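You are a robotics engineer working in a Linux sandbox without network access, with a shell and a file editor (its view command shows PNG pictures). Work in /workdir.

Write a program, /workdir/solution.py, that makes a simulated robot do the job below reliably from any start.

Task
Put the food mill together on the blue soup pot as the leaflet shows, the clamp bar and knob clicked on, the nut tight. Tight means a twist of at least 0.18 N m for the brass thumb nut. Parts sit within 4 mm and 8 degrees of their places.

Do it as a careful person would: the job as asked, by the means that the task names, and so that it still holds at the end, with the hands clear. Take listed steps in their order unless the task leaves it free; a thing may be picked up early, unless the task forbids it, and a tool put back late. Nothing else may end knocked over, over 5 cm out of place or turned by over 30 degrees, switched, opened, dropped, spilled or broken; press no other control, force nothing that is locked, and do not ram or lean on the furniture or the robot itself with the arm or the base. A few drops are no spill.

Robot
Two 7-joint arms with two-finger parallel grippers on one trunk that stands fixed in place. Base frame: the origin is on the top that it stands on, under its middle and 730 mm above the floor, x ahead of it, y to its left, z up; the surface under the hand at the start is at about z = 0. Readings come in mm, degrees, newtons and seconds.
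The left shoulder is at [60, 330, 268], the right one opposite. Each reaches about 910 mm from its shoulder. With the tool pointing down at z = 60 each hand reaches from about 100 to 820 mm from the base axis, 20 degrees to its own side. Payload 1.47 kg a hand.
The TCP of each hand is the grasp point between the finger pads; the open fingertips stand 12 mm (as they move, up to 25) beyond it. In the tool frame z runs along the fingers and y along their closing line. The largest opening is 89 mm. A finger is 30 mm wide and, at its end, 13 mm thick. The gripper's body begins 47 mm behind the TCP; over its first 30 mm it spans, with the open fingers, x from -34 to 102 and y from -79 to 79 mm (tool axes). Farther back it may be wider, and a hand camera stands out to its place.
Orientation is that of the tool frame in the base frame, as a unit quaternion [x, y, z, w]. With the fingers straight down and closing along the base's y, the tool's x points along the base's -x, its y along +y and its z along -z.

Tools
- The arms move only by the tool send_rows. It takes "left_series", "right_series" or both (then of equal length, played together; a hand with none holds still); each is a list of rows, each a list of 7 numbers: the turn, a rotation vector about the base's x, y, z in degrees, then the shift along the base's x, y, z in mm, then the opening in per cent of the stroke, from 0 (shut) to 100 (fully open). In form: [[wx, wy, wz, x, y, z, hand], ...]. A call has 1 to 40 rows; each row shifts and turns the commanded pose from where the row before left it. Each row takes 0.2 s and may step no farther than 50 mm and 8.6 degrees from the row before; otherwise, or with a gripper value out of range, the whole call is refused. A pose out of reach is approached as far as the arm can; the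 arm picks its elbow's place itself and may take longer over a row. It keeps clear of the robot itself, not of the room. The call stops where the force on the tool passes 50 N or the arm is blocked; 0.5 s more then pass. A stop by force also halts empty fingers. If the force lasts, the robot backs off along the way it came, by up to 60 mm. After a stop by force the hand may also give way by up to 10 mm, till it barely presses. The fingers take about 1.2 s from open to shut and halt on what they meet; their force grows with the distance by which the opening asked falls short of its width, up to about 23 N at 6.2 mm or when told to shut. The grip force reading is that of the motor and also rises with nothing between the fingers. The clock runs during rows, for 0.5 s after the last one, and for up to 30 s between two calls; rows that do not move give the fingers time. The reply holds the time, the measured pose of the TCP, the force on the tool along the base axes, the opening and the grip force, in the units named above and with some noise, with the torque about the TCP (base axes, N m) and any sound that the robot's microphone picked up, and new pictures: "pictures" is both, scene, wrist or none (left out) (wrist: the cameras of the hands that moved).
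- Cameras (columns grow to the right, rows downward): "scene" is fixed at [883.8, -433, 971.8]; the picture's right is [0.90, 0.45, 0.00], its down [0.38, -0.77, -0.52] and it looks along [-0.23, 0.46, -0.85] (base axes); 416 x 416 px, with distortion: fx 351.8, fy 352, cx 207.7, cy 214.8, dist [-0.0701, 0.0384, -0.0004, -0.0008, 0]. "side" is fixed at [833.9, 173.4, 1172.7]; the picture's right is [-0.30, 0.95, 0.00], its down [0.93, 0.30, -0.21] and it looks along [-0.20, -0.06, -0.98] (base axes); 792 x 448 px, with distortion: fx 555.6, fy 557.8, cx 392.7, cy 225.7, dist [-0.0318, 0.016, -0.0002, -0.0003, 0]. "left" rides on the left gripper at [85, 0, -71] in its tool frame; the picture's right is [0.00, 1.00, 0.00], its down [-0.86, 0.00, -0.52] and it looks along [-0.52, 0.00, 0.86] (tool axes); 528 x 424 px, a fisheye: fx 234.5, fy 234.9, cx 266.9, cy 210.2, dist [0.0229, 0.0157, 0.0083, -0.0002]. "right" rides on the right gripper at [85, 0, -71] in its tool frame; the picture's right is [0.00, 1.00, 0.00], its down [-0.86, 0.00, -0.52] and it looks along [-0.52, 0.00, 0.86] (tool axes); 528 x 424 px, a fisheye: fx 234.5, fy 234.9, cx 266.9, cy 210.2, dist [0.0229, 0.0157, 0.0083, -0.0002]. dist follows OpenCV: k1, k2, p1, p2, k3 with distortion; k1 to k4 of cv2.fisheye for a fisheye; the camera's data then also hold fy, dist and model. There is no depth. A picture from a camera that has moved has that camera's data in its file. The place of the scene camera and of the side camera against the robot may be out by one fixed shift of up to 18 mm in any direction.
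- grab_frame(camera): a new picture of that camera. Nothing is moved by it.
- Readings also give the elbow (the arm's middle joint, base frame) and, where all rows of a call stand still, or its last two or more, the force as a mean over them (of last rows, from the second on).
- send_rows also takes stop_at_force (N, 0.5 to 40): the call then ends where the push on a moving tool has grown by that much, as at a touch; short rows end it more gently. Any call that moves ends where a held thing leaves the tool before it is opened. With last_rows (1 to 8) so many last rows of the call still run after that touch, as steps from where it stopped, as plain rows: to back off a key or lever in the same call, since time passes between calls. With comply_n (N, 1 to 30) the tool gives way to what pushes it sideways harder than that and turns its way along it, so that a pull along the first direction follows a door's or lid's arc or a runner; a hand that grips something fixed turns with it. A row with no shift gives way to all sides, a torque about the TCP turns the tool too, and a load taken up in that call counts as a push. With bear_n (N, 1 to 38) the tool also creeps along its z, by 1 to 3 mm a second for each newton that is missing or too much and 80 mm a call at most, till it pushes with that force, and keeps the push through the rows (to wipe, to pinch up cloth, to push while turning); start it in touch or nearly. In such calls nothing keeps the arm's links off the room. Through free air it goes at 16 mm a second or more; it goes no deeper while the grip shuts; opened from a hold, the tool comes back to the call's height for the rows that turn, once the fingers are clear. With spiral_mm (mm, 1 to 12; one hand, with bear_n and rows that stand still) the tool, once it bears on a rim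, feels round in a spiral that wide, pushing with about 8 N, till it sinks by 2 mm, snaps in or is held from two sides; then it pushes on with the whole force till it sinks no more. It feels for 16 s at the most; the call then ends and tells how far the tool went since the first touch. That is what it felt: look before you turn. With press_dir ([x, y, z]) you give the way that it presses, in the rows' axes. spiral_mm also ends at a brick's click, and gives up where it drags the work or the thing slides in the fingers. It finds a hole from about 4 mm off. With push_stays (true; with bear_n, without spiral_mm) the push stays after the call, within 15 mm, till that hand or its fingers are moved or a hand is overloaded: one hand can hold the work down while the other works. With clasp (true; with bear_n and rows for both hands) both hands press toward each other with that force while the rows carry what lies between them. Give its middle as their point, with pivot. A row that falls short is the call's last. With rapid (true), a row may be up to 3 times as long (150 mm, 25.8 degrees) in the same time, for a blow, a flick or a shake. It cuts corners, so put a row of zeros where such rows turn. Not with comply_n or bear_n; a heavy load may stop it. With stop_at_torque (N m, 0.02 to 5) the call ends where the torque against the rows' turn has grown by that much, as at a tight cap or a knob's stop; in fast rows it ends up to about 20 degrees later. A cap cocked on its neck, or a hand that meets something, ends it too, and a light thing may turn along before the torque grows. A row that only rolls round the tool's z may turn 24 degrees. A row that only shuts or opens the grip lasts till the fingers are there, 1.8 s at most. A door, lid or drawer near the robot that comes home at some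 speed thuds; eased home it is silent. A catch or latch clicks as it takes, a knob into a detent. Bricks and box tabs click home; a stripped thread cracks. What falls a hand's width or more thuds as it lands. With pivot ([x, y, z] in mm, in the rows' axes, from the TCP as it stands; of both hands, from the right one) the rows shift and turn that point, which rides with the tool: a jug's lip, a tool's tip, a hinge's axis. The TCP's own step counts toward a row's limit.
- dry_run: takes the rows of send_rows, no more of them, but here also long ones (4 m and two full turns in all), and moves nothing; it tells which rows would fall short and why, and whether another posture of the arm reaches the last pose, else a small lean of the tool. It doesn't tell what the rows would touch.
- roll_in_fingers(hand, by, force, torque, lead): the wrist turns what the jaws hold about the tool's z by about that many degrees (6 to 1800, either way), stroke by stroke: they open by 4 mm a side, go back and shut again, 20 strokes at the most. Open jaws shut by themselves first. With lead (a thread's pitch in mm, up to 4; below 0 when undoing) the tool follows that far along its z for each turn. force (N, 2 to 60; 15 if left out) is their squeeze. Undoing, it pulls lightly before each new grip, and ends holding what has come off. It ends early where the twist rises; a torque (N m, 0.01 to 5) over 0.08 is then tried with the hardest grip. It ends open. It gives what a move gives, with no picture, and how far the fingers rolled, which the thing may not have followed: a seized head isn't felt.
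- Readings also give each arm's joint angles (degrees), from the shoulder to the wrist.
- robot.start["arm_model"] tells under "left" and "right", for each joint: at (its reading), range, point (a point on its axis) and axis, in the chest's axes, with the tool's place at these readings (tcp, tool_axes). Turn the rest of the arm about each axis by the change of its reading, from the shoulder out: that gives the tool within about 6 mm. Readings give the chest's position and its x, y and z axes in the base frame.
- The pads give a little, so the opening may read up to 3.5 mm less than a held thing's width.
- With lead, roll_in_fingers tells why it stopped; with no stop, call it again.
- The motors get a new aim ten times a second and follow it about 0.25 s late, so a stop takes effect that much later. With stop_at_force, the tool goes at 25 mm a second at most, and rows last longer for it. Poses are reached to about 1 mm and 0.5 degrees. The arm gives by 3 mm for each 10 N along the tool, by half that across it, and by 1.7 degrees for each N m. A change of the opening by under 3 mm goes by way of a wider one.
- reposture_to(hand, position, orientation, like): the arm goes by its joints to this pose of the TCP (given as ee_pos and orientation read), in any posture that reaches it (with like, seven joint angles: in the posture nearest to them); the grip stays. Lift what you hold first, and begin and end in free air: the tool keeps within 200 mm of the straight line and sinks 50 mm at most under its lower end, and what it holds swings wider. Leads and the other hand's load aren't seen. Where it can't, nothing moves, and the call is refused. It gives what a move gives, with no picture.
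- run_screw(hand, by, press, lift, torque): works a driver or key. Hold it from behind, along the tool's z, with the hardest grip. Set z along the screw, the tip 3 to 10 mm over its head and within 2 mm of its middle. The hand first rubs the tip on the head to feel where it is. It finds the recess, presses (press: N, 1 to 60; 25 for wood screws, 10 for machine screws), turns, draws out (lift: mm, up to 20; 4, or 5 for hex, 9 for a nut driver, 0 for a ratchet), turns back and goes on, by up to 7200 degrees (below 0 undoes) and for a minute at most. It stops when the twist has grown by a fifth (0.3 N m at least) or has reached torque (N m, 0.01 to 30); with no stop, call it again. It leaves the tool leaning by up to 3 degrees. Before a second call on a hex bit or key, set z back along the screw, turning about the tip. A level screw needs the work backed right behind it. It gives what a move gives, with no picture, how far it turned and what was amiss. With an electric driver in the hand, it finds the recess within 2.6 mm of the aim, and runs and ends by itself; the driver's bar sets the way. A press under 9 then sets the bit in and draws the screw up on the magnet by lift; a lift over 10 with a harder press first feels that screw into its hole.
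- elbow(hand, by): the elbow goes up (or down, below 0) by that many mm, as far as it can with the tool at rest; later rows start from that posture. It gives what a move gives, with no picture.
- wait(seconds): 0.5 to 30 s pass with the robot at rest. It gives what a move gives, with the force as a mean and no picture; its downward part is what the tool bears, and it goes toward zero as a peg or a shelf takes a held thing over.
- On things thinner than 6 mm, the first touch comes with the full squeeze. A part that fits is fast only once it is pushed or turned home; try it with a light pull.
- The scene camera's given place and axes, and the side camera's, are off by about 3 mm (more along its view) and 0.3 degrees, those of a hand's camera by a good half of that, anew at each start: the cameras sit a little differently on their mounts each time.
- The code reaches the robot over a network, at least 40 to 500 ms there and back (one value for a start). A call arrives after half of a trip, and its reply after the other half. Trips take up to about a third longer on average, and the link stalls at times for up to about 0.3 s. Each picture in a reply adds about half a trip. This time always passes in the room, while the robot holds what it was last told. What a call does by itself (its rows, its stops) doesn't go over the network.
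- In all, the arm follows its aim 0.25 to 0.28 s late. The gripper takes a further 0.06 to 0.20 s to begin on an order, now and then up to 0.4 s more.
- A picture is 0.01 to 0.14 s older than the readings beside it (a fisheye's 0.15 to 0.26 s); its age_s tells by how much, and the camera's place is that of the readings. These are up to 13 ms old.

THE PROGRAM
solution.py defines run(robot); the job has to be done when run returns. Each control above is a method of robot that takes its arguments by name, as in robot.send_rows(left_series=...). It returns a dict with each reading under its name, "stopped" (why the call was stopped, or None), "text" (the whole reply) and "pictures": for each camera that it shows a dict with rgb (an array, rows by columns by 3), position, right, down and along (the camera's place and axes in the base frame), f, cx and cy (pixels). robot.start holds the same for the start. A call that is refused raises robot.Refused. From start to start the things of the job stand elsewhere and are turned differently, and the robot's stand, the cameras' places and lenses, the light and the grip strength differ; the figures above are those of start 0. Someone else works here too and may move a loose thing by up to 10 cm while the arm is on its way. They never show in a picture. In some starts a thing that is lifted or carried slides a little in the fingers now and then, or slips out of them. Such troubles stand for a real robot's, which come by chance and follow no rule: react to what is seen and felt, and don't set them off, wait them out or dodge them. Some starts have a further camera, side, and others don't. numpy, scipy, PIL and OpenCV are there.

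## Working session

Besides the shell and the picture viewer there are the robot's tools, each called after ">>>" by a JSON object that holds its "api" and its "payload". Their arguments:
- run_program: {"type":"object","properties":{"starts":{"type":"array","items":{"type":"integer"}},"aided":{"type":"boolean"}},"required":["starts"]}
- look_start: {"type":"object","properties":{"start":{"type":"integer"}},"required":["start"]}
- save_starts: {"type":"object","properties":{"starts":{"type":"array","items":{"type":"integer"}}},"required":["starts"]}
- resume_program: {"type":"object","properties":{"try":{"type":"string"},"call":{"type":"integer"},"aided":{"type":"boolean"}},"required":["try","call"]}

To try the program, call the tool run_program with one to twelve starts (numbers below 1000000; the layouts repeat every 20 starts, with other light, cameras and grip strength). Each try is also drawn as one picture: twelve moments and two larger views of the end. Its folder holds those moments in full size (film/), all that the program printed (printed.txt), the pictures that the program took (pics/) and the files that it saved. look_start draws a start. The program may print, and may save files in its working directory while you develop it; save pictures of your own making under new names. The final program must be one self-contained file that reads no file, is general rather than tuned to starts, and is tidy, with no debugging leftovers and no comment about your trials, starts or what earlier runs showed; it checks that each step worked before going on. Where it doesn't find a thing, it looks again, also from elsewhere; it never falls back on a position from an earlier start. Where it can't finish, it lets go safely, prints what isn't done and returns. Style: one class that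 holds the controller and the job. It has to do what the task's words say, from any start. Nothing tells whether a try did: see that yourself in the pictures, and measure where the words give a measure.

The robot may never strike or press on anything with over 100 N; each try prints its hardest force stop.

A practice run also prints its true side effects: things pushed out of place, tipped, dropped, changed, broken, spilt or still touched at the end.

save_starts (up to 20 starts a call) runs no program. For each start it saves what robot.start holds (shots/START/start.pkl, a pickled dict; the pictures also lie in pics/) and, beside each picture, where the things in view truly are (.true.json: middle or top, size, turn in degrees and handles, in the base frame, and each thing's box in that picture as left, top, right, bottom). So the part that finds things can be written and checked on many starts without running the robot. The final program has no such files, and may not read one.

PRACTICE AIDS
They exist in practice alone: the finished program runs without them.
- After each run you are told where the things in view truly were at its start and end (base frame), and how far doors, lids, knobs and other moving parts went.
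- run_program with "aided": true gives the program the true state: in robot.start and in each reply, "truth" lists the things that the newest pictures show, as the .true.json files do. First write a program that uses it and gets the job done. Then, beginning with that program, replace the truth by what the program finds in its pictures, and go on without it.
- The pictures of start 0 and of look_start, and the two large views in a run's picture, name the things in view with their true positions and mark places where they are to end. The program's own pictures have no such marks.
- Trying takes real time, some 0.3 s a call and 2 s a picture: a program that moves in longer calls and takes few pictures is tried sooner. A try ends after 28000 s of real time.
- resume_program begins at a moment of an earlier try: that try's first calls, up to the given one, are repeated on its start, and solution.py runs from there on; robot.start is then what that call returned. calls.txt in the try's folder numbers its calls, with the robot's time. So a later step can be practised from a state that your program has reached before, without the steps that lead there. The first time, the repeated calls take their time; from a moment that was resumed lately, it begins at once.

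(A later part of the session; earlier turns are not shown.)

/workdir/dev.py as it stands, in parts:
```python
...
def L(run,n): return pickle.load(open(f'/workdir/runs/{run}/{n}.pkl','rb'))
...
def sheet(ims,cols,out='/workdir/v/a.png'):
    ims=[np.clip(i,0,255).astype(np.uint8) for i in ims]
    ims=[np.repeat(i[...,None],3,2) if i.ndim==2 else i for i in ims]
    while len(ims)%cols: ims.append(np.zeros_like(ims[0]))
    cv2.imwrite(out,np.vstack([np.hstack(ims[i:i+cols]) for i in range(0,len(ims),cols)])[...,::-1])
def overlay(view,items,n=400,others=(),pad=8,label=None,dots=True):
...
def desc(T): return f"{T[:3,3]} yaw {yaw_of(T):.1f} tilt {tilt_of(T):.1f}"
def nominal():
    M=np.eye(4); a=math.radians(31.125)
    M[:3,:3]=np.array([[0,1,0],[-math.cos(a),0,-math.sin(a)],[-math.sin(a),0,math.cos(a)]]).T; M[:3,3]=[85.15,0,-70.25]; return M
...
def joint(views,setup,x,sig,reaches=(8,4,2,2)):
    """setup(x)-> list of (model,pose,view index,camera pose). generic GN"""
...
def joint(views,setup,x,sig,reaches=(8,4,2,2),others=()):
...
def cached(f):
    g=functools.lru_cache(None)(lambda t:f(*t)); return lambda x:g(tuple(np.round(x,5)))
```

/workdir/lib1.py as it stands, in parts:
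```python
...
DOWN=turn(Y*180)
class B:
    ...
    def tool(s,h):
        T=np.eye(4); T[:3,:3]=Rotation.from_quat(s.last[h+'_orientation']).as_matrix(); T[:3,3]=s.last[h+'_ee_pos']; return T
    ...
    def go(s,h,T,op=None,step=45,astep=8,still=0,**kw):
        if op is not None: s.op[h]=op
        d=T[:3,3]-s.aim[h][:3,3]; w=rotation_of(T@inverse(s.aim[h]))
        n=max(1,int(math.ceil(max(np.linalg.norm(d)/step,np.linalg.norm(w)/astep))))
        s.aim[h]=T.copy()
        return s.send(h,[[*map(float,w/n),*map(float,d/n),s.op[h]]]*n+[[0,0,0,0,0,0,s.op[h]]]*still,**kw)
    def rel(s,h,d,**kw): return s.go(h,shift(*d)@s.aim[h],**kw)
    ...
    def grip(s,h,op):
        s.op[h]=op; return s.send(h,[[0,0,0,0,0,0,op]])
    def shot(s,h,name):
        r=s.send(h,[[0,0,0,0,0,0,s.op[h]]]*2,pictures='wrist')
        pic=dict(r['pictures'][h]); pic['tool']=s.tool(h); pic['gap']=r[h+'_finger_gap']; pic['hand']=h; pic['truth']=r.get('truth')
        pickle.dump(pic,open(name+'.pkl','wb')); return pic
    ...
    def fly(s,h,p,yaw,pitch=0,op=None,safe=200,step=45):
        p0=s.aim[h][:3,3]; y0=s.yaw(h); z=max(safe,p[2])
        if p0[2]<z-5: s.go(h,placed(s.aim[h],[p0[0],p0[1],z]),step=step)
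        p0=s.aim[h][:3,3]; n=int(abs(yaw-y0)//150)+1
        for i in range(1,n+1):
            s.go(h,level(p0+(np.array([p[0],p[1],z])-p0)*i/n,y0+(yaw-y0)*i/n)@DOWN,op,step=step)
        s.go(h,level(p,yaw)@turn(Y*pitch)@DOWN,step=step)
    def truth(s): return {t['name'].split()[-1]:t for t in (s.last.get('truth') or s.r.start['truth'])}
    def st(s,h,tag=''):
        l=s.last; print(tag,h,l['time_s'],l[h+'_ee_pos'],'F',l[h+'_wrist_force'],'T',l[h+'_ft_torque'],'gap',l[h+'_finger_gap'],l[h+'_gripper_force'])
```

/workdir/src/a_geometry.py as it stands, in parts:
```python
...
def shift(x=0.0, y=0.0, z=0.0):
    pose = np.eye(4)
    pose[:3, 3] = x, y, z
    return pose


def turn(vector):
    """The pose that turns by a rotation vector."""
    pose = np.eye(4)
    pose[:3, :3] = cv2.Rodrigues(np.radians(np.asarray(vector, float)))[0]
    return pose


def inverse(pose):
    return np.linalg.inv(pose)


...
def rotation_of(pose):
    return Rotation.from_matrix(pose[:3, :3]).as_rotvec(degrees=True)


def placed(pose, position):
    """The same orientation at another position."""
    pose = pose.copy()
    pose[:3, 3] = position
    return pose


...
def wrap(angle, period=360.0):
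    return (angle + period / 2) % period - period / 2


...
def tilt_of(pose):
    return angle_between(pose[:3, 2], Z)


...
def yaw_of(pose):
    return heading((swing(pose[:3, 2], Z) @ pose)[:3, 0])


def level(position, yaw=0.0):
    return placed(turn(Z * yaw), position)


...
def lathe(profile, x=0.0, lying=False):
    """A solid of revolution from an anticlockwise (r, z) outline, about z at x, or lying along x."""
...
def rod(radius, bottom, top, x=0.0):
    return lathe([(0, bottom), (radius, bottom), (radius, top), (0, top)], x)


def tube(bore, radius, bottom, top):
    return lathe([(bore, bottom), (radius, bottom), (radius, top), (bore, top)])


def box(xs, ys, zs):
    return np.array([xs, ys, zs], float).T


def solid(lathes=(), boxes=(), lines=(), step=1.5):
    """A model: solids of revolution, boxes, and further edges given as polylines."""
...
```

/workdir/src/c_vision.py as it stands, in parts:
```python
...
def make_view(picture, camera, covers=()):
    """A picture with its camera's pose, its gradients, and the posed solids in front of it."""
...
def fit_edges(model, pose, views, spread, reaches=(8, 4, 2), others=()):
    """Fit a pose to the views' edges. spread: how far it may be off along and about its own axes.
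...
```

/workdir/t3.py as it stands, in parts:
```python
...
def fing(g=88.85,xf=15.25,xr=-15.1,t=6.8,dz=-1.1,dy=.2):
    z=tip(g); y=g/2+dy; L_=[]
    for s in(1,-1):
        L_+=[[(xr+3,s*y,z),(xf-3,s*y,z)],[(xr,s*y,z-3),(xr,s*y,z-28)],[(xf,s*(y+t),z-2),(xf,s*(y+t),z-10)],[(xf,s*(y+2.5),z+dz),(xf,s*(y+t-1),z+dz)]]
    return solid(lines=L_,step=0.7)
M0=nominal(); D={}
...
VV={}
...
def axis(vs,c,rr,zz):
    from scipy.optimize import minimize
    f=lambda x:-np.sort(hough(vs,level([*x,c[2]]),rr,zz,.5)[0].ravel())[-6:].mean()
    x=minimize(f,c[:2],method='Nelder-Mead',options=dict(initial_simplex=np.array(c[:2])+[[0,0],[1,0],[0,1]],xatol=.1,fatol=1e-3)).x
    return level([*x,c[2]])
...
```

View /workdir/v/a.png

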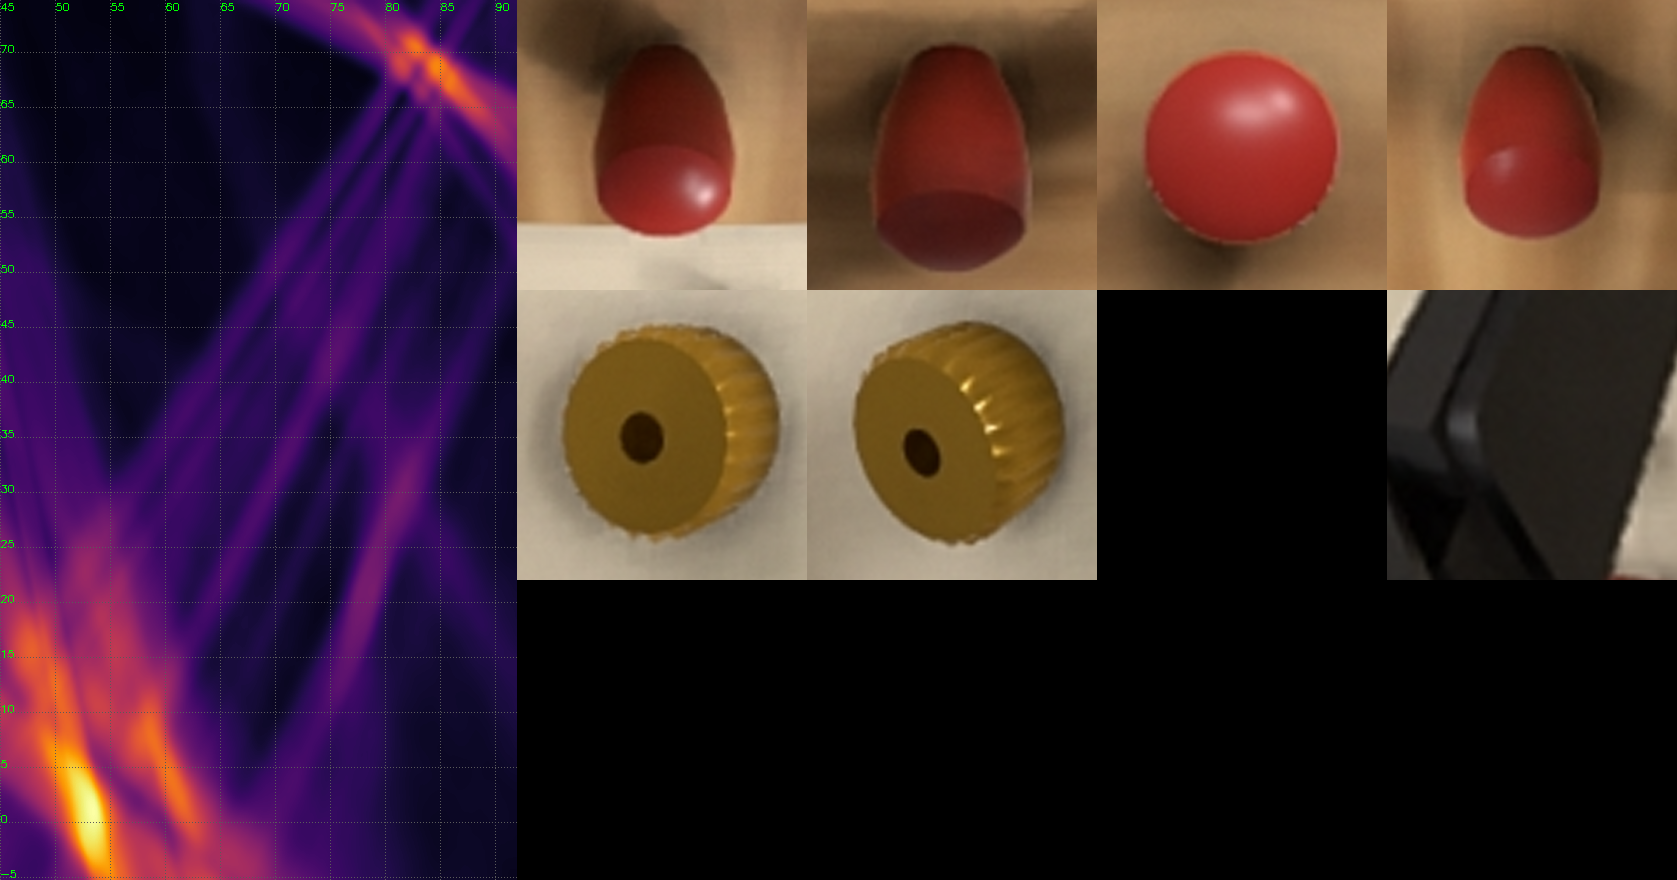

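```bash
cd /workdir; cat > t4.py <<'EOF'
from t3 import *
def fitdims(name,mk,d0,sets,sig=1.5,show=3):
    mk=cached(mk); nd=len(d0); V=[(j,v,v.camera.copy()) for j,(vs,_) in enumerate(sets) for v in vs]
    T0=[fit_edges(mk(d0),T,vs,[3,3,.3,.01,.01,3])[0] for vs,T in sets]
    def setup(x): return [(mk(x[:nd]),T0[j]@level(x[nd+4*j:nd+4*j+3],x[nd+4*j+3]),i,C) for i,(j,v,C) in enumerate(V)]
    x,sc,sd=joint([v for _,v,_ in V],setup,np.r_[d0,np.zeros(4*len(sets))],np.r_[[sig]*nd,[2,2,.1,2]*len(sets)],(4,3,2,2))
    print(name,round(sc,2),x[:nd],'\n   sd',sd[:nd],desc(setup(x)[0][1]))
    return [overlay(V[i][1],[(m,T)],400) for m,T,i,C in setup(x)[:show]]
if __name__=='__main__':
  ims=[]
  cal=pickle.load(open('cal3.pkl','rb'))
  hv=[]
  for r in('005_start0','005_start20'):
    for k in range(6):
        p=L(r,f'cal_right{k}'); v=make_view(p,M0); T,_=fit_edges(fing(),np.eye(4),[v],[3,3,3,.1,.1,.15],(10,4,2,2)); v.camera=p['tool']@inverse(T)@M0; v.covers=[(grip,p['tool'])]; hv.append(v)
  ims+=fitdims('hopper',lambda a,b,c,d,e,f,g,h,i,j,k,x0,x1,hr,hz,bw,bz: solid([lathe([(a,0),(62,0),(65,e-2.5),(d,e-2.5),(d,e),(k,e),(f,g),(h,i),(b,c),(a,c)]),lathe([(0,x0),(hr-2,x0),(hr,x0+5),(hr,x1-8),(hr-4,x1),(0,x1)],hz,True)],[box((76,x0+1),(-bw,bw),(bz-4,bz))],step=3),
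     [53,60,4,76,14,84.6,68.8,82.6,70,0,66.5,104,166,9.5,48,8,50],[(VV['hopper'],level([471.7,-243.6,9],-89)),(hv,level([485,-109.5,9],-90))],2,4)
  ims+=fitdims('paddle',lambda R,z0,z1,gap,a0,hr,hz,sr,sz,q,qz,tr,tz: solid([rod(hr,10,hz),rod(sr,hz,sz),lathe([(0,qz),(tr,qz),(tr,tz-1.5),(tr-1.3,tz),(0,tz)])],[box((-q,q),(-q,q),(sz,qz))],
     [[(13*math.cos(math.radians(a0)),13*math.sin(math.radians(a0)),z0)]+[(R*math.cos(math.radians(a0+t*(360-gap))),R*math.sin(math.radians(a0+t*(360-gap))),z0+(z1-z0)*t) for t in np.linspace(0,1,100)]+[(13*math.cos(math.radians(a0-gap)),13*math.sin(math.radians(a0-gap)),z1)]],step=1.5),
     [54,3,20,30,0,12.5,31,6,88,4,102,3,113],[(VV['paddle'],level([536,484,9],82))],2,4)
  ims+=fitdims('crank',lambda b,h,q,w,t,x1,px,pr,pz,z0: solid([lathe([(0,t),(pr,t),(pr,pz-1.5),(pr-1.3,pz),(0,pz)],px)],[box((-b,b),(q,b),(0,h)),box((-b,b),(-b,-q),(0,h)),box((q,b),(-q,q),(0,h)),box((-b,-q),(-q,q),(0,h)),box((b,x1),(-w,w),(z0,t))],step=1),
     [11,14,4.5,8,5,72,64,4,30,0],[(VV['arm'],level([688,383,0],89)@shift(-30.5))],2,4)
  ims+=fitdims('bar',lambda l,w,z0,z1,hr,br,h0,h1,lt,lw: solid([tube(br,hr,h0,h1)],[box((9,l),(-w,w),(z0,z1)),box((-l,-9),(-w,w),(z0,z1)),box((l-lt,l),(-lw,lw),(0,z0)),box((-l,lt-l),(-lw,lw),(0,z0))],step=1.5),
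     [90.5,10,10,15,13.5,7.5,8,31,4,10],[(VV['bar'],level([700,167,0],101))],2,4)
  sheet(ims,4)
  ims=fitdims('knob',lambda a,b,bz,c,cz,d,dz,e,ez: solid([lathe([(0,0),(a,0),(b,bz),(c,cz),(d,dz),(e,ez),(0,38)])],step=1),[8,11.5,10,13.3,22,12.5,32,5,37.5],[(VV['knob'+r],level([601,-241,9])) for r in('0','20','40')],1.5,2)
  ims+=fitdims('nut',lambda a,b,h,c: solid([lathe([(a,0),(b,0),(b,h-.7),(c,h),(a,h)])],step=1),[3,13.7,16,13.2],[(VV['nut'+r][:2],level([690,133,0])) for r in('0','20','40')],1.5,1)
  ims+=fitdims('spring',lambda a,b,h,z: solid([tube(a,b,z,h)],step=1),[7.3,9.7,29,1],[(VV['spring'],level([695,-179,0]))],1.5,2)
  ims+=fitdims('disc',lambda a,t,r,z,r2,z2: solid([rod(a,0,t),lathe([(0,t),(r,t),(r,z),(r2,z2),(0,z2)])],step=1.5),[59,3,5.5,23,3.5,26],[(VV['disc'],level([439,267,9]))],1.5,1)
  sheet(ims,3,'v/b.png')
EOF
python3 t4.py
```

```text
hopper 0.52 [ 52.72  61.42   1.24  77.86  21.35  84.63  68.51  82.62  70.9   -0.    65.72 104.12 166.01   9.47  47.21   8.11  50.17] 
   sd [0.11 0.18 0.26 0.12 0.23 0.1  0.18 0.1  0.15 2.   0.22 1.08 0.51 0.17 0.5  0.34 1.25] [ 471.88 -243.51    9.27] yaw -89.0 tilt 0.0
paddle 0.72 [ 53.85   2.04  21.58  29.49  -0.91  13.06  30.59   6.26  87.77   3.73 101.03   2.94 112.24] 
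   sd [0.08 0.4  0.34 0.45 1.2  0.12 0.39 0.09 0.27 0.1  0.3  0.14 0.31] [536.04 484.34   8.64] yaw 83.0 tilt 0.0
crank 0.58 [10.88 13.74  4.54  7.92  3.36 71.5  62.02  3.89 29.63  0.03] 
   sd [0.07 0.2  0.08 0.08 0.24 0.26 0.18 0.12 0.3  0.36] [687.73 352.28  -0.31] yaw 89.3 tilt 0.0
bar 0.8 [89.97 10.75  9.97 15.95 13.81  7.52  9.5  30.28  2.84 10.15] 
   sd [0.12 0.05 0.27 0.18 0.08 0.1  0.59 0.18 0.6  0.4 ] [699.95 167.17  -0.85] yaw 100.8 tilt 0.0
knob 0.77 [ 9.03 12.15 10.65 12.88 22.33 11.88 33.07  5.28 37.89] 
   sd [0.14 0.22 0.94 0.13 1.13 0.05 0.11 1.28 1.06] [ 601.03 -240.79    8.84] yaw 0.0 tilt 0.0
nut 0.61 [ 3.18 13.05 15.43 12.58] 
   sd [0.1  0.08 0.18 0.08] [690.39 132.22  -0.12] yaw -0.0 tilt 0.0
spring 0.51 [ 7.41  9.25 28.83  2.32] 
   sd [0.11 0.09 0.21 0.5 ] [ 694.63 -179.88   -0.28] yaw 0.0 tilt 0.0
disc 0.73 [57.94  3.85  5.88 23.78  4.11 26.43] 
   sd [0.05 0.15 0.12 0.82 0.17 0.34] [438.88 267.38   7.85] yaw 0.0 tilt 0.0
```

View /workdir/v/a.png

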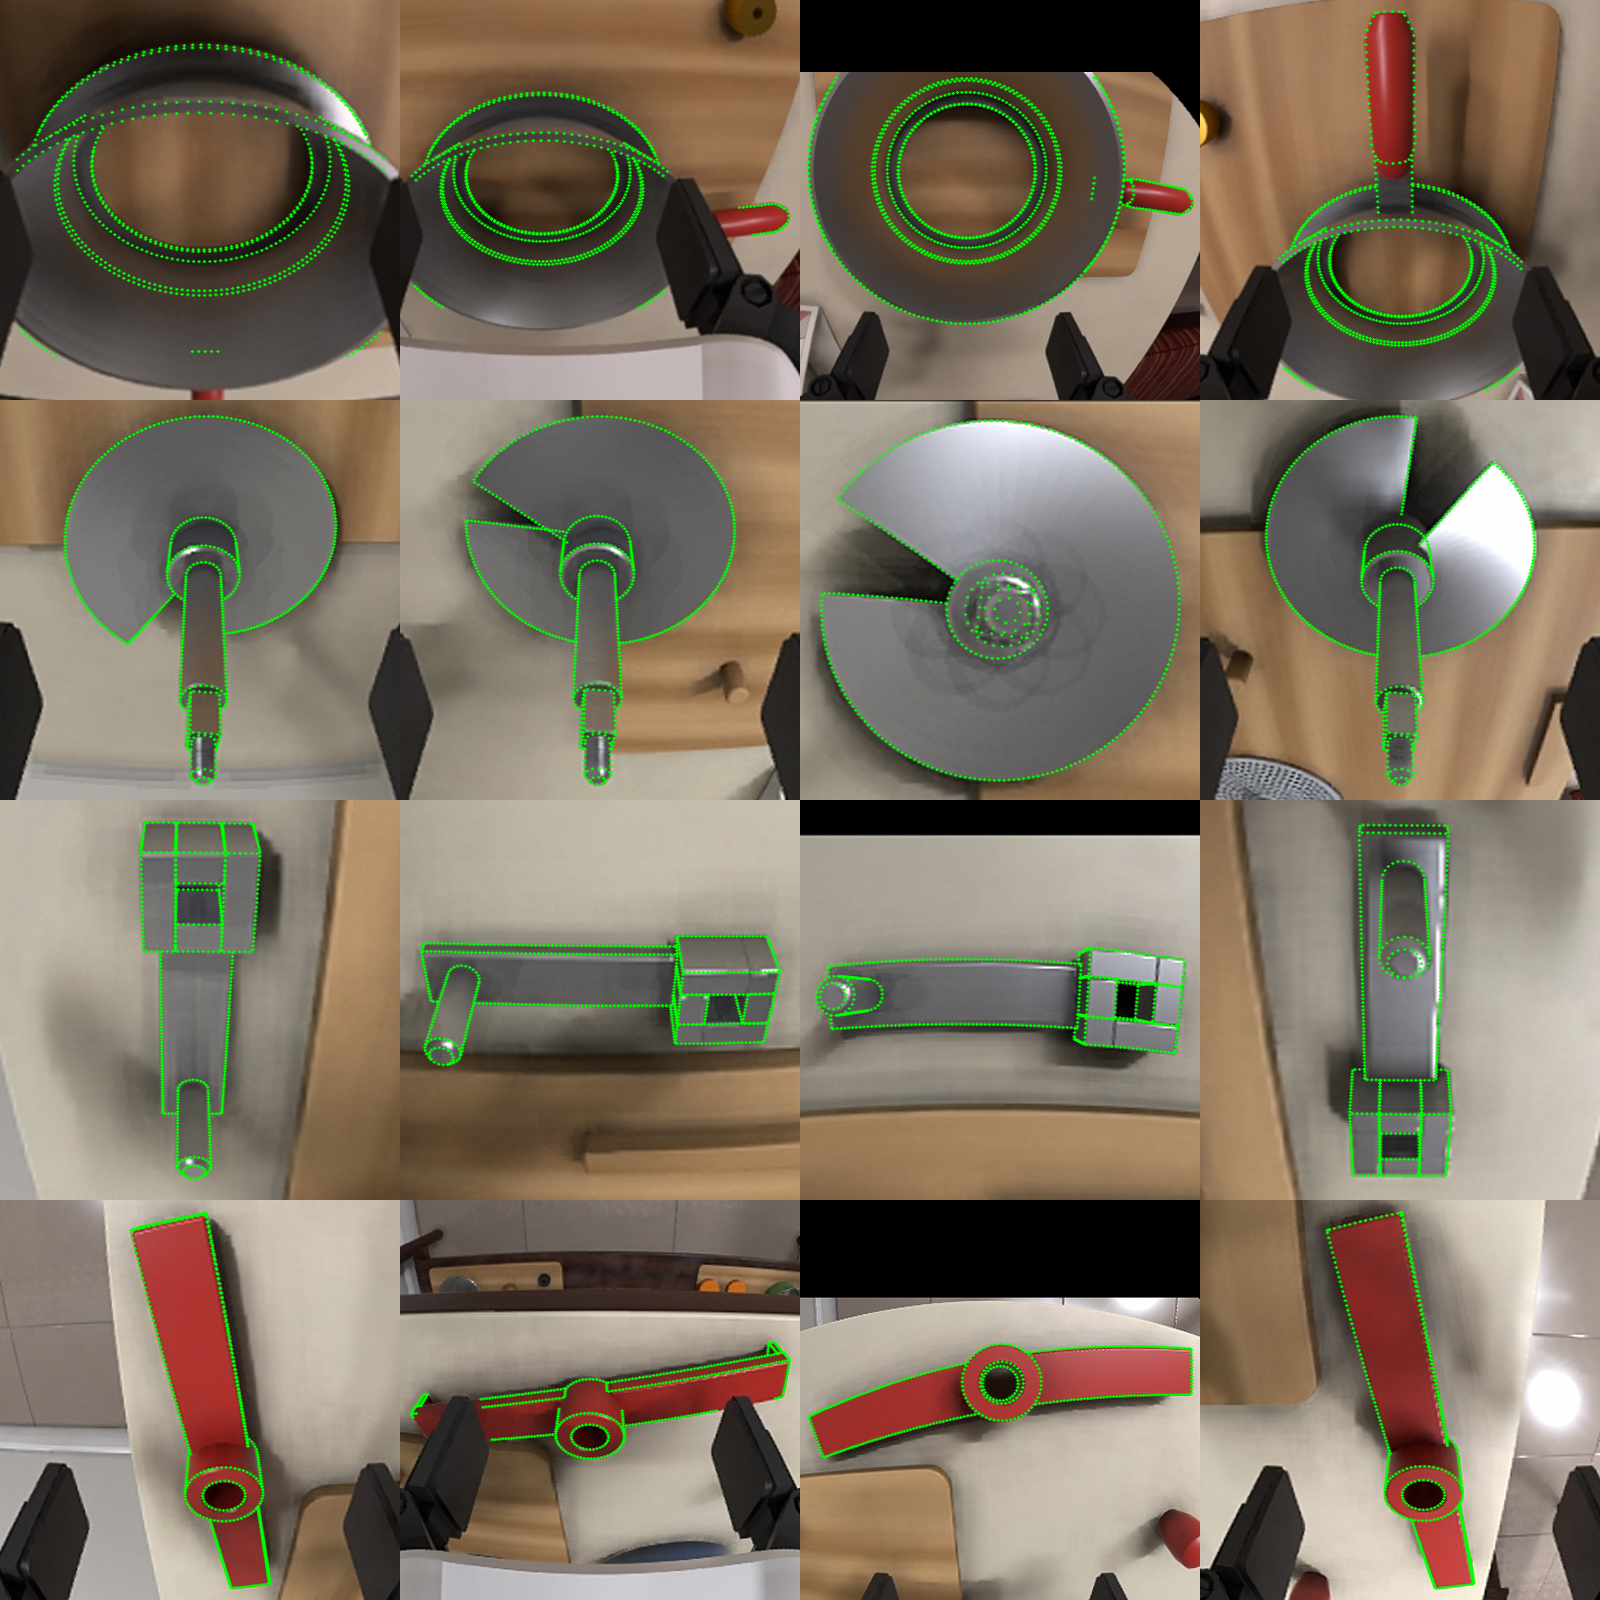

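```bash
cd /workdir; cat > src/b_models.py <<'EOF'


# --------------------------------------------------------------------------------------- models


def blade_edge():
    """The edge of the paddle's blade, which rises anticlockwise from the paddle's x axis."""
    rim = [(54 * math.cos(a), 54 * math.sin(a), 2 + 3.4 * a) for a in np.radians(np.linspace(0, 330.5, 121))]
    return [(13, 0, 2), *rim, (11.3, -6.4, 21.6)]


def fingertip(gap):
    """How far the fingertips stand beyond the TCP at this opening."""
    return math.sqrt(55.3 ** 2 - (gap / 2 - 9) ** 2) - 30.2


def finger_outline():
    """Edges of the open fingers, in the tool's frame."""
    y, z = 44.6, fingertip(88.85)
    lines = [[(-12, y, z), (12, y, z)], [(-15.1, y, z - 3), (-15.1, y, z - 28)],
             [(15.2, y + 6.8, z - 2), (15.2, y + 6.8, z - 10)], [(15.2, y + 2.5, z - 1.1), (15.2, y + 5.8, z - 1.1)]]
    return solid(lines=[np.array(line) * (1, side, 1) for line in lines for side in (1, -1)], step=0.7)


def finger_boxes(gap, margin=0.0):
    y, z = gap / 2, fingertip(gap)
    half = [box((-15, 15), (y, y + 7), (z - 44, z)), box((-15, 15), (y + 7, y + 14), (z - 44, z - 13)),
            box((-19, 19), (y + 1, y + 24), (-47, z - 40))]
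    return [np.sort(b * (1, side, 1), axis=0) + np.array([[-margin], [margin]]) for b in half for side in (1, -1)]


SHAFT = [rod(6.25, 31, 88), lathe([(0, 101.3), (3, 101.3), (3, 111.2), (1.7, 112.7), (0, 112.7)])]
SQUARE = box((-3.8, 3.8), (-3.8, 3.8), (88, 101.3))
MODELS = {
    "pot": solid([lathe([(0, 0), (70.1, 0), (70.6, 88.8), (66.9, 88.4), (66.8, 5.5), (0, 5.5)])], step=3),
    "hopper": solid([lathe([(52.7, 0), (62, 0), (67, 19), (77.9, 19), (77.9, 21.5), (69.5, 21.5), (84.6, 68.6),
                            (82.6, 70.8), (61.2, 2), (52.7, 2)]),
                     lathe([(0, 96), (7.5, 96), (9.5, 112), (9.5, 158), (5.5, 166), (0, 166)], 47.5, lying=True)],
                    [box((80, 96), (-8, 8), (46, 50))], step=3),
    "disc": solid([rod(58.4, 0, 3), lathe([(0, 3), (5.8, 3), (5.8, 23), (4, 25.7), (0, 25.7)])], step=2),
    "paddle": solid([rod(13, 10, 31), *SHAFT], [SQUARE], [blade_edge()]),
    "spring": solid([tube(7.4, 9.4, 1, 29)], step=1),
    "bar": solid([tube(7.5, 13.7, 9.5, 30.3)],
                 [box(sorted((9 * side, 90 * side)), (-10.7, 10.7), (10, 15.6)) for side in (1, -1)]
                 + [box(sorted((87 * side, 90 * side)), (-10.2, 10.2), (0, 10)) for side in (1, -1)]),
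    "crank": solid([lathe([(0, 3.5), (3.9, 3.5), (3.9, 28.2), (2.6, 29.7), (0, 29.7)], 62)],
                   [box((-11, 4.5), (4.5, 11), (0, 13.8)), box((4.5, 11), (-4.5, 11), (0, 13.8)),
                    box((-4.5, 11), (-11, -4.5), (0, 13.8)), box((-11, -4.5), (-11, 4.5), (0, 13.8)),
                    box((11, 71.6), (-8, 8), (0, 3.5))], step=1),
    "nut": solid([lathe([(3.15, 0), (13.2, 0), (13.2, 14.9), (12.7, 15.6), (3.15, 15.6)])], step=1),
    "knob": solid([lathe([(0, 0), (9, 0), (12.1, 10.6), (12.9, 22.3), (11.9, 33.1), (5.3, 37.7), (0, 38)])], step=1),
}
MOUNT = shift(85.15, 0, -70.25) @ turn(Y * -31.125) @ turn(Z * 90)
EOF
cat >> lib1.py <<'EOF'
    mount={}
    def view(s,h,name):
        p=s.shot(h,name); s.aim[h]=s.tool(h)
        if h not in s.mount:
            v=make_view(p,MOUNT); T,sc=fit_edges(finger_outline(),np.eye(4),[v],[3,3,3,.1,.1,.15],(10,4,2,2)); s.mount[h]=inverse(T)@MOUNT
        p['mount']=s.mount[h]; pickle.dump(p,open(name+'.pkl','wb'))
        return make_view(p,p['tool']@s.mount[h],[(solid(boxes=finger_boxes(p['gap'],1),step=50),p['tool'])])
    def tpose(s,nm):
        t=s.truth()[{'crank':'arm'}.get(nm,nm)]; T=level([*t['centre'][:2],t['foot_top_z'][0]],t['yaw'])
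        return T@shift({'hopper':-40.5,'crank':-30.5}.get(nm,0))
    def fit(s,nm,T,vs,spread=(3,3,3,2,2,3),others=(),tag=''):
        m=MODELS[nm] if isinstance(nm,str) else nm
        T1,sc=fit_edges(m,T,vs,spread,(8,4,2,2),others); print('  fit',tag,nm if isinstance(nm,str) else '',desc(T1),round(sc,2),'rel',(inverse(T)@T1)[:3,3],rotation_of(inverse(T)@T1)); return T1
    def to(s,h,T,op=None,safe=200,step=30):
        y=yaw_of(T@DOWN)%360-(360 if h=='right' else 0)
        s.fly(h,[T[0,3],T[1,3],max(safe,T[2,3])],y,op=op,safe=safe,step=step); s.go(h,placed(T,s.aim[h][:3,3]),astep=6); s.go(h,T,step=step)
    def carry_to(s,h,T,safe,step=20):
        A=s.aim[h]; s.go(h,placed(A,[A[0,3],A[1,3],safe]),step=step); s.go(h,placed(T,[T[0,3],T[1,3],safe]),step=step,astep=5); s.go(h,T,step=step)
def desc(T): return f"{T[:3,3]} yaw {yaw_of(T):.1f} tilt {tilt_of(T):.1f}"
np.set_printoptions(precision=2,suppress=True)
EOF
cat > exp.py <<'EOF'
def run(robot):
    b=B(robot); R,Lf='right','left'
    H=b.tpose('hopper'); P=b.tpose('pot'); D=b.tpose('disc'); Pa=b.tpose('paddle')
    b.view(Lf,'l0'); b.view(R,'r0')
    b.fly(Lf,[400,480,330],90,safe=330)
    G=turn(Z*-90)@shift(82,0,65)@turn(Y*18)@turn(Z*90)@DOWN   # rim grasp
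    G=G@turn(Z*180) if abs(wrap(yaw_of(H@G@DOWN)))<30 else G
    print('yaw',yaw_of(H@G@DOWN))
    b.to(R,H@G@shift(z=-70)); v=b.view(R,'h0'); H=b.fit('hopper',H,[v])
    b.go(R,H@G@shift(z=-50),op=40); b.go(R,H@G,step=15,still=2); b.st(R,'before'); b.grip(R,0); b.st(R,'shut')
    b.rel(R,[0,0,110],step=15,still=4); b.st(R,'lifted')
    v=b.view(R,'h1'); Hh=b.fit('hopper',b.tool(R)@inverse(G),[v]); G1=inverse(Hh)@b.tool(R)
    goal=level([P[0,3],P[1,3],72],-90)
    b.go(R,shift(z=40)@goal@G1,step=20,astep=4); v=b.view(R,'h2'); Hh=b.fit('hopper',b.tool(R)@inverse(G1),[v]); G1=inverse(Hh)@b.tool(R)
    P=b.fit('pot',P,[v],(3,3,.3,.01,.01,.01),[(MODELS['hopper'],Hh)])
    b.go(R,shift(z=25)@goal@G1,step=10); b.rel(R,[0,0,-35],step=2,stop_at_force=5); b.st(R,'down'); print(desc(b.tool(R)@inverse(G1)))
    b.grip(R,40); b.go(R,b.aim[R]@shift(z=-60),step=15); b.grip(R,100); v=b.view(R,'h3'); H=b.fit('hopper',goal,[v])
    b.fly(R,[350,-480,330],-90,safe=260)
    # disc
    G=shift(z=29.5)@turn(Z*(180-yaw_of(D)))@DOWN
    b.to(Lf,D@G@shift(z=-50)); v=b.view(Lf,'d0'); D=b.fit('disc',D,[v],(3,3,.5,.1,.1,.1))
    b.go(Lf,D@G@shift(z=-30),op=35); b.go(Lf,D@G,step=10,still=2); b.st(Lf,'before'); b.grip(Lf,0); b.st(Lf,'shut')
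    goal=level(H[:3,3]+[0,0,2],yaw_of(D))
    b.carry_to(Lf,shift(z=80)@goal@G,200); v=b.view(Lf,'d1'); b.st(Lf,'over'); Dh=b.fit('disc',b.tool(Lf)@inverse(G),[v]); G1=inverse(Dh)@b.tool(Lf)
    b.grip(Lf,0)
    b.go(Lf,shift(z=15)@goal@G1,step=10,stop_at_force=5); b.st(Lf,'15'); b.rel(Lf,[0,0,-25],step=2,stop_at_force=4); b.st(Lf,'down'); print(desc(b.tool(Lf)@inverse(G1)))
    b.grip(Lf,30); b.rel(Lf,[0,0,100],step=20); b.grip(Lf,100); v=b.view(Lf,'d2'); D=b.fit('disc',goal,[v],others=[(MODELS['hopper'],H)]); H=b.fit('hopper',H,[v])
    # paddle
    G=shift(z=88)@turn(Z*45)@DOWN
    b.to(Lf,Pa@G@shift(z=-50),safe=220); v=b.view(Lf,'p0'); Pa=b.fit('paddle',Pa,[v],(3,3,1,1,1,3))
    b.go(Lf,Pa@G@shift(z=-50),op=35); b.go(Lf,Pa@G,step=10,still=2); b.st(Lf,'before'); b.grip(Lf,0); b.st(Lf,'shut')
    goal=level(D[:3,3]+[0,0,3],yaw_of(H)-90)
    b.carry_to(Lf,shift(z=45)@goal@G,260); v=b.view(Lf,'p1'); b.st(Lf,'over'); Ph=b.fit('paddle',b.tool(Lf)@inverse(G),[v]); G1=inverse(Ph)@b.tool(Lf)
    b.go(Lf,shift(z=30)@goal@G1,step=10,stop_at_force=5); b.st(Lf,'30'); b.rel(Lf,[0,0,-40],step=2,stop_at_force=4); b.st(Lf,'down'); print(desc(b.tool(Lf)@inverse(G1)))
    b.grip(Lf,50); b.rel(Lf,[0,0,70],step=20); b.grip(Lf,100); v=b.view(Lf,'p2'); Pa=b.fit('paddle',goal,[v],others=[(MODELS['hopper'],H)]); H=b.fit('hopper',H,[v])
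    b.fly(Lf,[400,480,330],90,safe=260)
EOF
cat > mk.sh <<'EOF'
cat src/a_geometry.py src/b_models.py src/c_vision.py lib1.py exp.py > solution.py
EOF
sh mk.sh; python3 -c "
from dev import *
print(MOUNT-nominal())"
```

```text
[[0. 0. 0. 0.]
 [0. 0. 0. 0.]
 [0. 0. 0. 0.]
 [0. 0. 0. 0.]]
```

>>> {"api": "run_program", "payload": {"starts": [8], "aided": true}}

```text
start 8: the program ran to its end; ended at 128 s after 67 calls; force stops 0; side effects: none; picture: runs/006_start8/film.png
truly, at the start (base frame, mm): enamel soup pot middle [456.0, 93.0, 45.0], turned -172.0 degrees; mill hopper middle [473.0, -284.0, 44.0], turned -89.0 degrees; sieve disc middle [439.0, 267.0, 22.0], turned 8.0 degrees; mill paddle middle [536.0, 484.0, 65.0], turned 82.0 degrees; coil spring middle [695.0, -179.0, 15.0], turned -27.0 degrees; crank arm middle [688.0, 383.0, 15.0], turned 89.0 degrees; clamp bar middle [700.0, 167.0, 16.0], turned 101.0 degrees; brass thumb nut middle [599.0, -360.0, 17.0], turned -142.0 degrees; crank knob middle [629.0, 55.0, 19.0], turned -110.0 degrees; leaflet middle [245.0, 148.0, 133.0], turned 89.0 degrees; beech board middle [520.0, 340.0, 15.0], turned 90.0 degrees; beech board middle [517.0, -273.0, 5.0], turned 91.0 degrees
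truly, at the end (base frame, mm): enamel soup pot middle [456.0, 93.0, 45.0], turned -172.0 degrees; mill hopper middle [456.0, 55.0, 105.0], turned -90.0 degrees; sieve disc middle [456.0, 96.0, 87.0], turned 10.0 degrees; mill paddle middle [456.0, 96.0, 133.0], turned -180.0 degrees; coil spring middle [695.0, -179.0, 15.0], turned -27.0 degrees; crank arm middle [688.0, 383.0, 15.0], turned 89.0 degrees; clamp bar middle [700.0, 167.0, 16.0], turned 101.0 degrees; brass thumb nut middle [599.0, -360.0, 17.0], turned -142.0 degrees; crank knob middle [629.0, 55.0, 19.0], turned -110.0 degrees; beech board middle [520.0, 340.0, 15.0], turned 90.0 degrees; pepper shaker middle [550.0, -700.0, 44.0], turned 70.0 degrees; beech board middle [517.0, -273.0, 5.0], turned 91.0 degrees; leaflet middle [245.0, 148.0, 133.0], turned 89.0 degrees
l changed by as much as was asked; the commanded pose now lies on the row's line, as far along as the tool got
down right 37.0 [374.3, 97.3, 136.8] F [-0.2, 0.1, -1.5] T [0.05, 0.13, 0.01] gap 5.7 27.3
[456.08  95.01  69.97] yaw -89.9 tilt 0.3
  fit  hopper [455.47  95.13  70.38] yaw -90.2 tilt 0.3 0.59 rel [-2.13 -0.53 -1.62] [ 0.34  0.06 -0.24]
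  fit  disc [438.02 267.4    7.96] yaw 8.0 tilt 0.0 0.77 rel [-0.92  0.53 -1.04] [-0.01 -0.02 -0.  ]
before left 61.2 [435.2, 266.4, 38.1] F [0.3, 0.2, 0.0] T [0.0, 0.04, -0.01] gap 30.8 0.0
shut left 62.8 [435.2, 266.4, 38.2] F [-0.4, 0.0, -0.4] T [-0.03, 0.0, -0.01] gap 12.1 27.4
over left 70.2 [451.1, 93.1, 184.8] F [-0.2, 0.5, -1.0] T [-0.01, -0.01, 0.0] gap 11.6 28.0
  fit  disc [453.8   93.17 153.93] yaw 8.0 tilt 0.4 0.74 rel [ 2.71 -0.5  -1.36] [-0.07  0.14  0.  ]
15 left 74.8 [451.8, 96.9, 118.7] F [-0.8, -0.1, -0.8] T [-0.01, 0.01, -0.02] gap 11.6 27.3
   ! stopped in row 10 (left hand): the force on the tool changed by as much as was asked; the commanded pose now lies on the row's line, as far along as the tool got
down left 77.7 [452.8, 96.8, 103.3] F [-0.1, 0.2, 0.3] T [0.03, -0.03, 0.0] gap 11.6 28.2
[455.62  96.69  72.44] yaw 8.0 tilt 0.1
  fit  disc [455.61  96.16  71.42] yaw 8.0 tilt 0.3 0.76 rel [ 0.28  1.   -0.96] [ 0.07 -0.29  0.  ]
  fit  hopper [456.46  95.48  70.66] yaw -90.0 tilt 0.9 0.56 rel [-0.35  1.    0.28] [ 0.59 -0.01  0.26]
  fit  paddle [535.7  484.57   8.23] yaw 81.8 tilt 0.1 0.69 rel [ 0.52  0.37 -0.77] [ 0.06 -0.13 -0.19]
before left 97.5 [534.5, 483.9, 95.8] F [-0.7, 0.4, -0.3] T [0.02, -0.01, 0.0] gap 30.7 0.0
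shut left 99.1 [534.6, 484.0, 95.9] F [0.3, 0.1, 0.3] T [0.02, -0.04, 0.0] gap 12.3 27.9
over left 109.1 [455.5, 96.6, 206.6] F [0.0, 0.6, -1.7] T [0.0, 0.03, 0.01] gap 12.3 28.1
  fit  paddle [455.53  96.99 115.16] yaw 179.9 tilt 0.2 0.65 rel [-0.17 -0.05 -3.44] [ 0.11 -0.05 -0.15]
30 left 110.5 [454.7, 95.8, 196.2] F [0.5, 0.4, -1.5] T [-0.02, 0.02, -0.03] gap 12.3 28.0
   ! stopped in row 18 (left hand): the force on the tool changed by as much as was asked; the commanded pose now lies on the row's line, as far along as the tool got
down left 114.9 [455.2, 95.4, 167.4] F [0.1, -0.5, -1.0] T [0.0, 0.03, -0.02] gap 12.3 28.2
[455.68  95.18  75.96] yaw 179.8 tilt 0.3
  fit  paddle [456.21  95.42  75.24] yaw -179.7 tilt 0.2 0.63 rel [-0.6   0.74  0.81] [-0.1   0.13  0.29]
  fit  hopper [456.64  96.1   71.17] yaw -89.8 tilt 1.5 0.47 rel [-0.62  0.18  0.5 ] [0.45 0.46 0.2 ]
```

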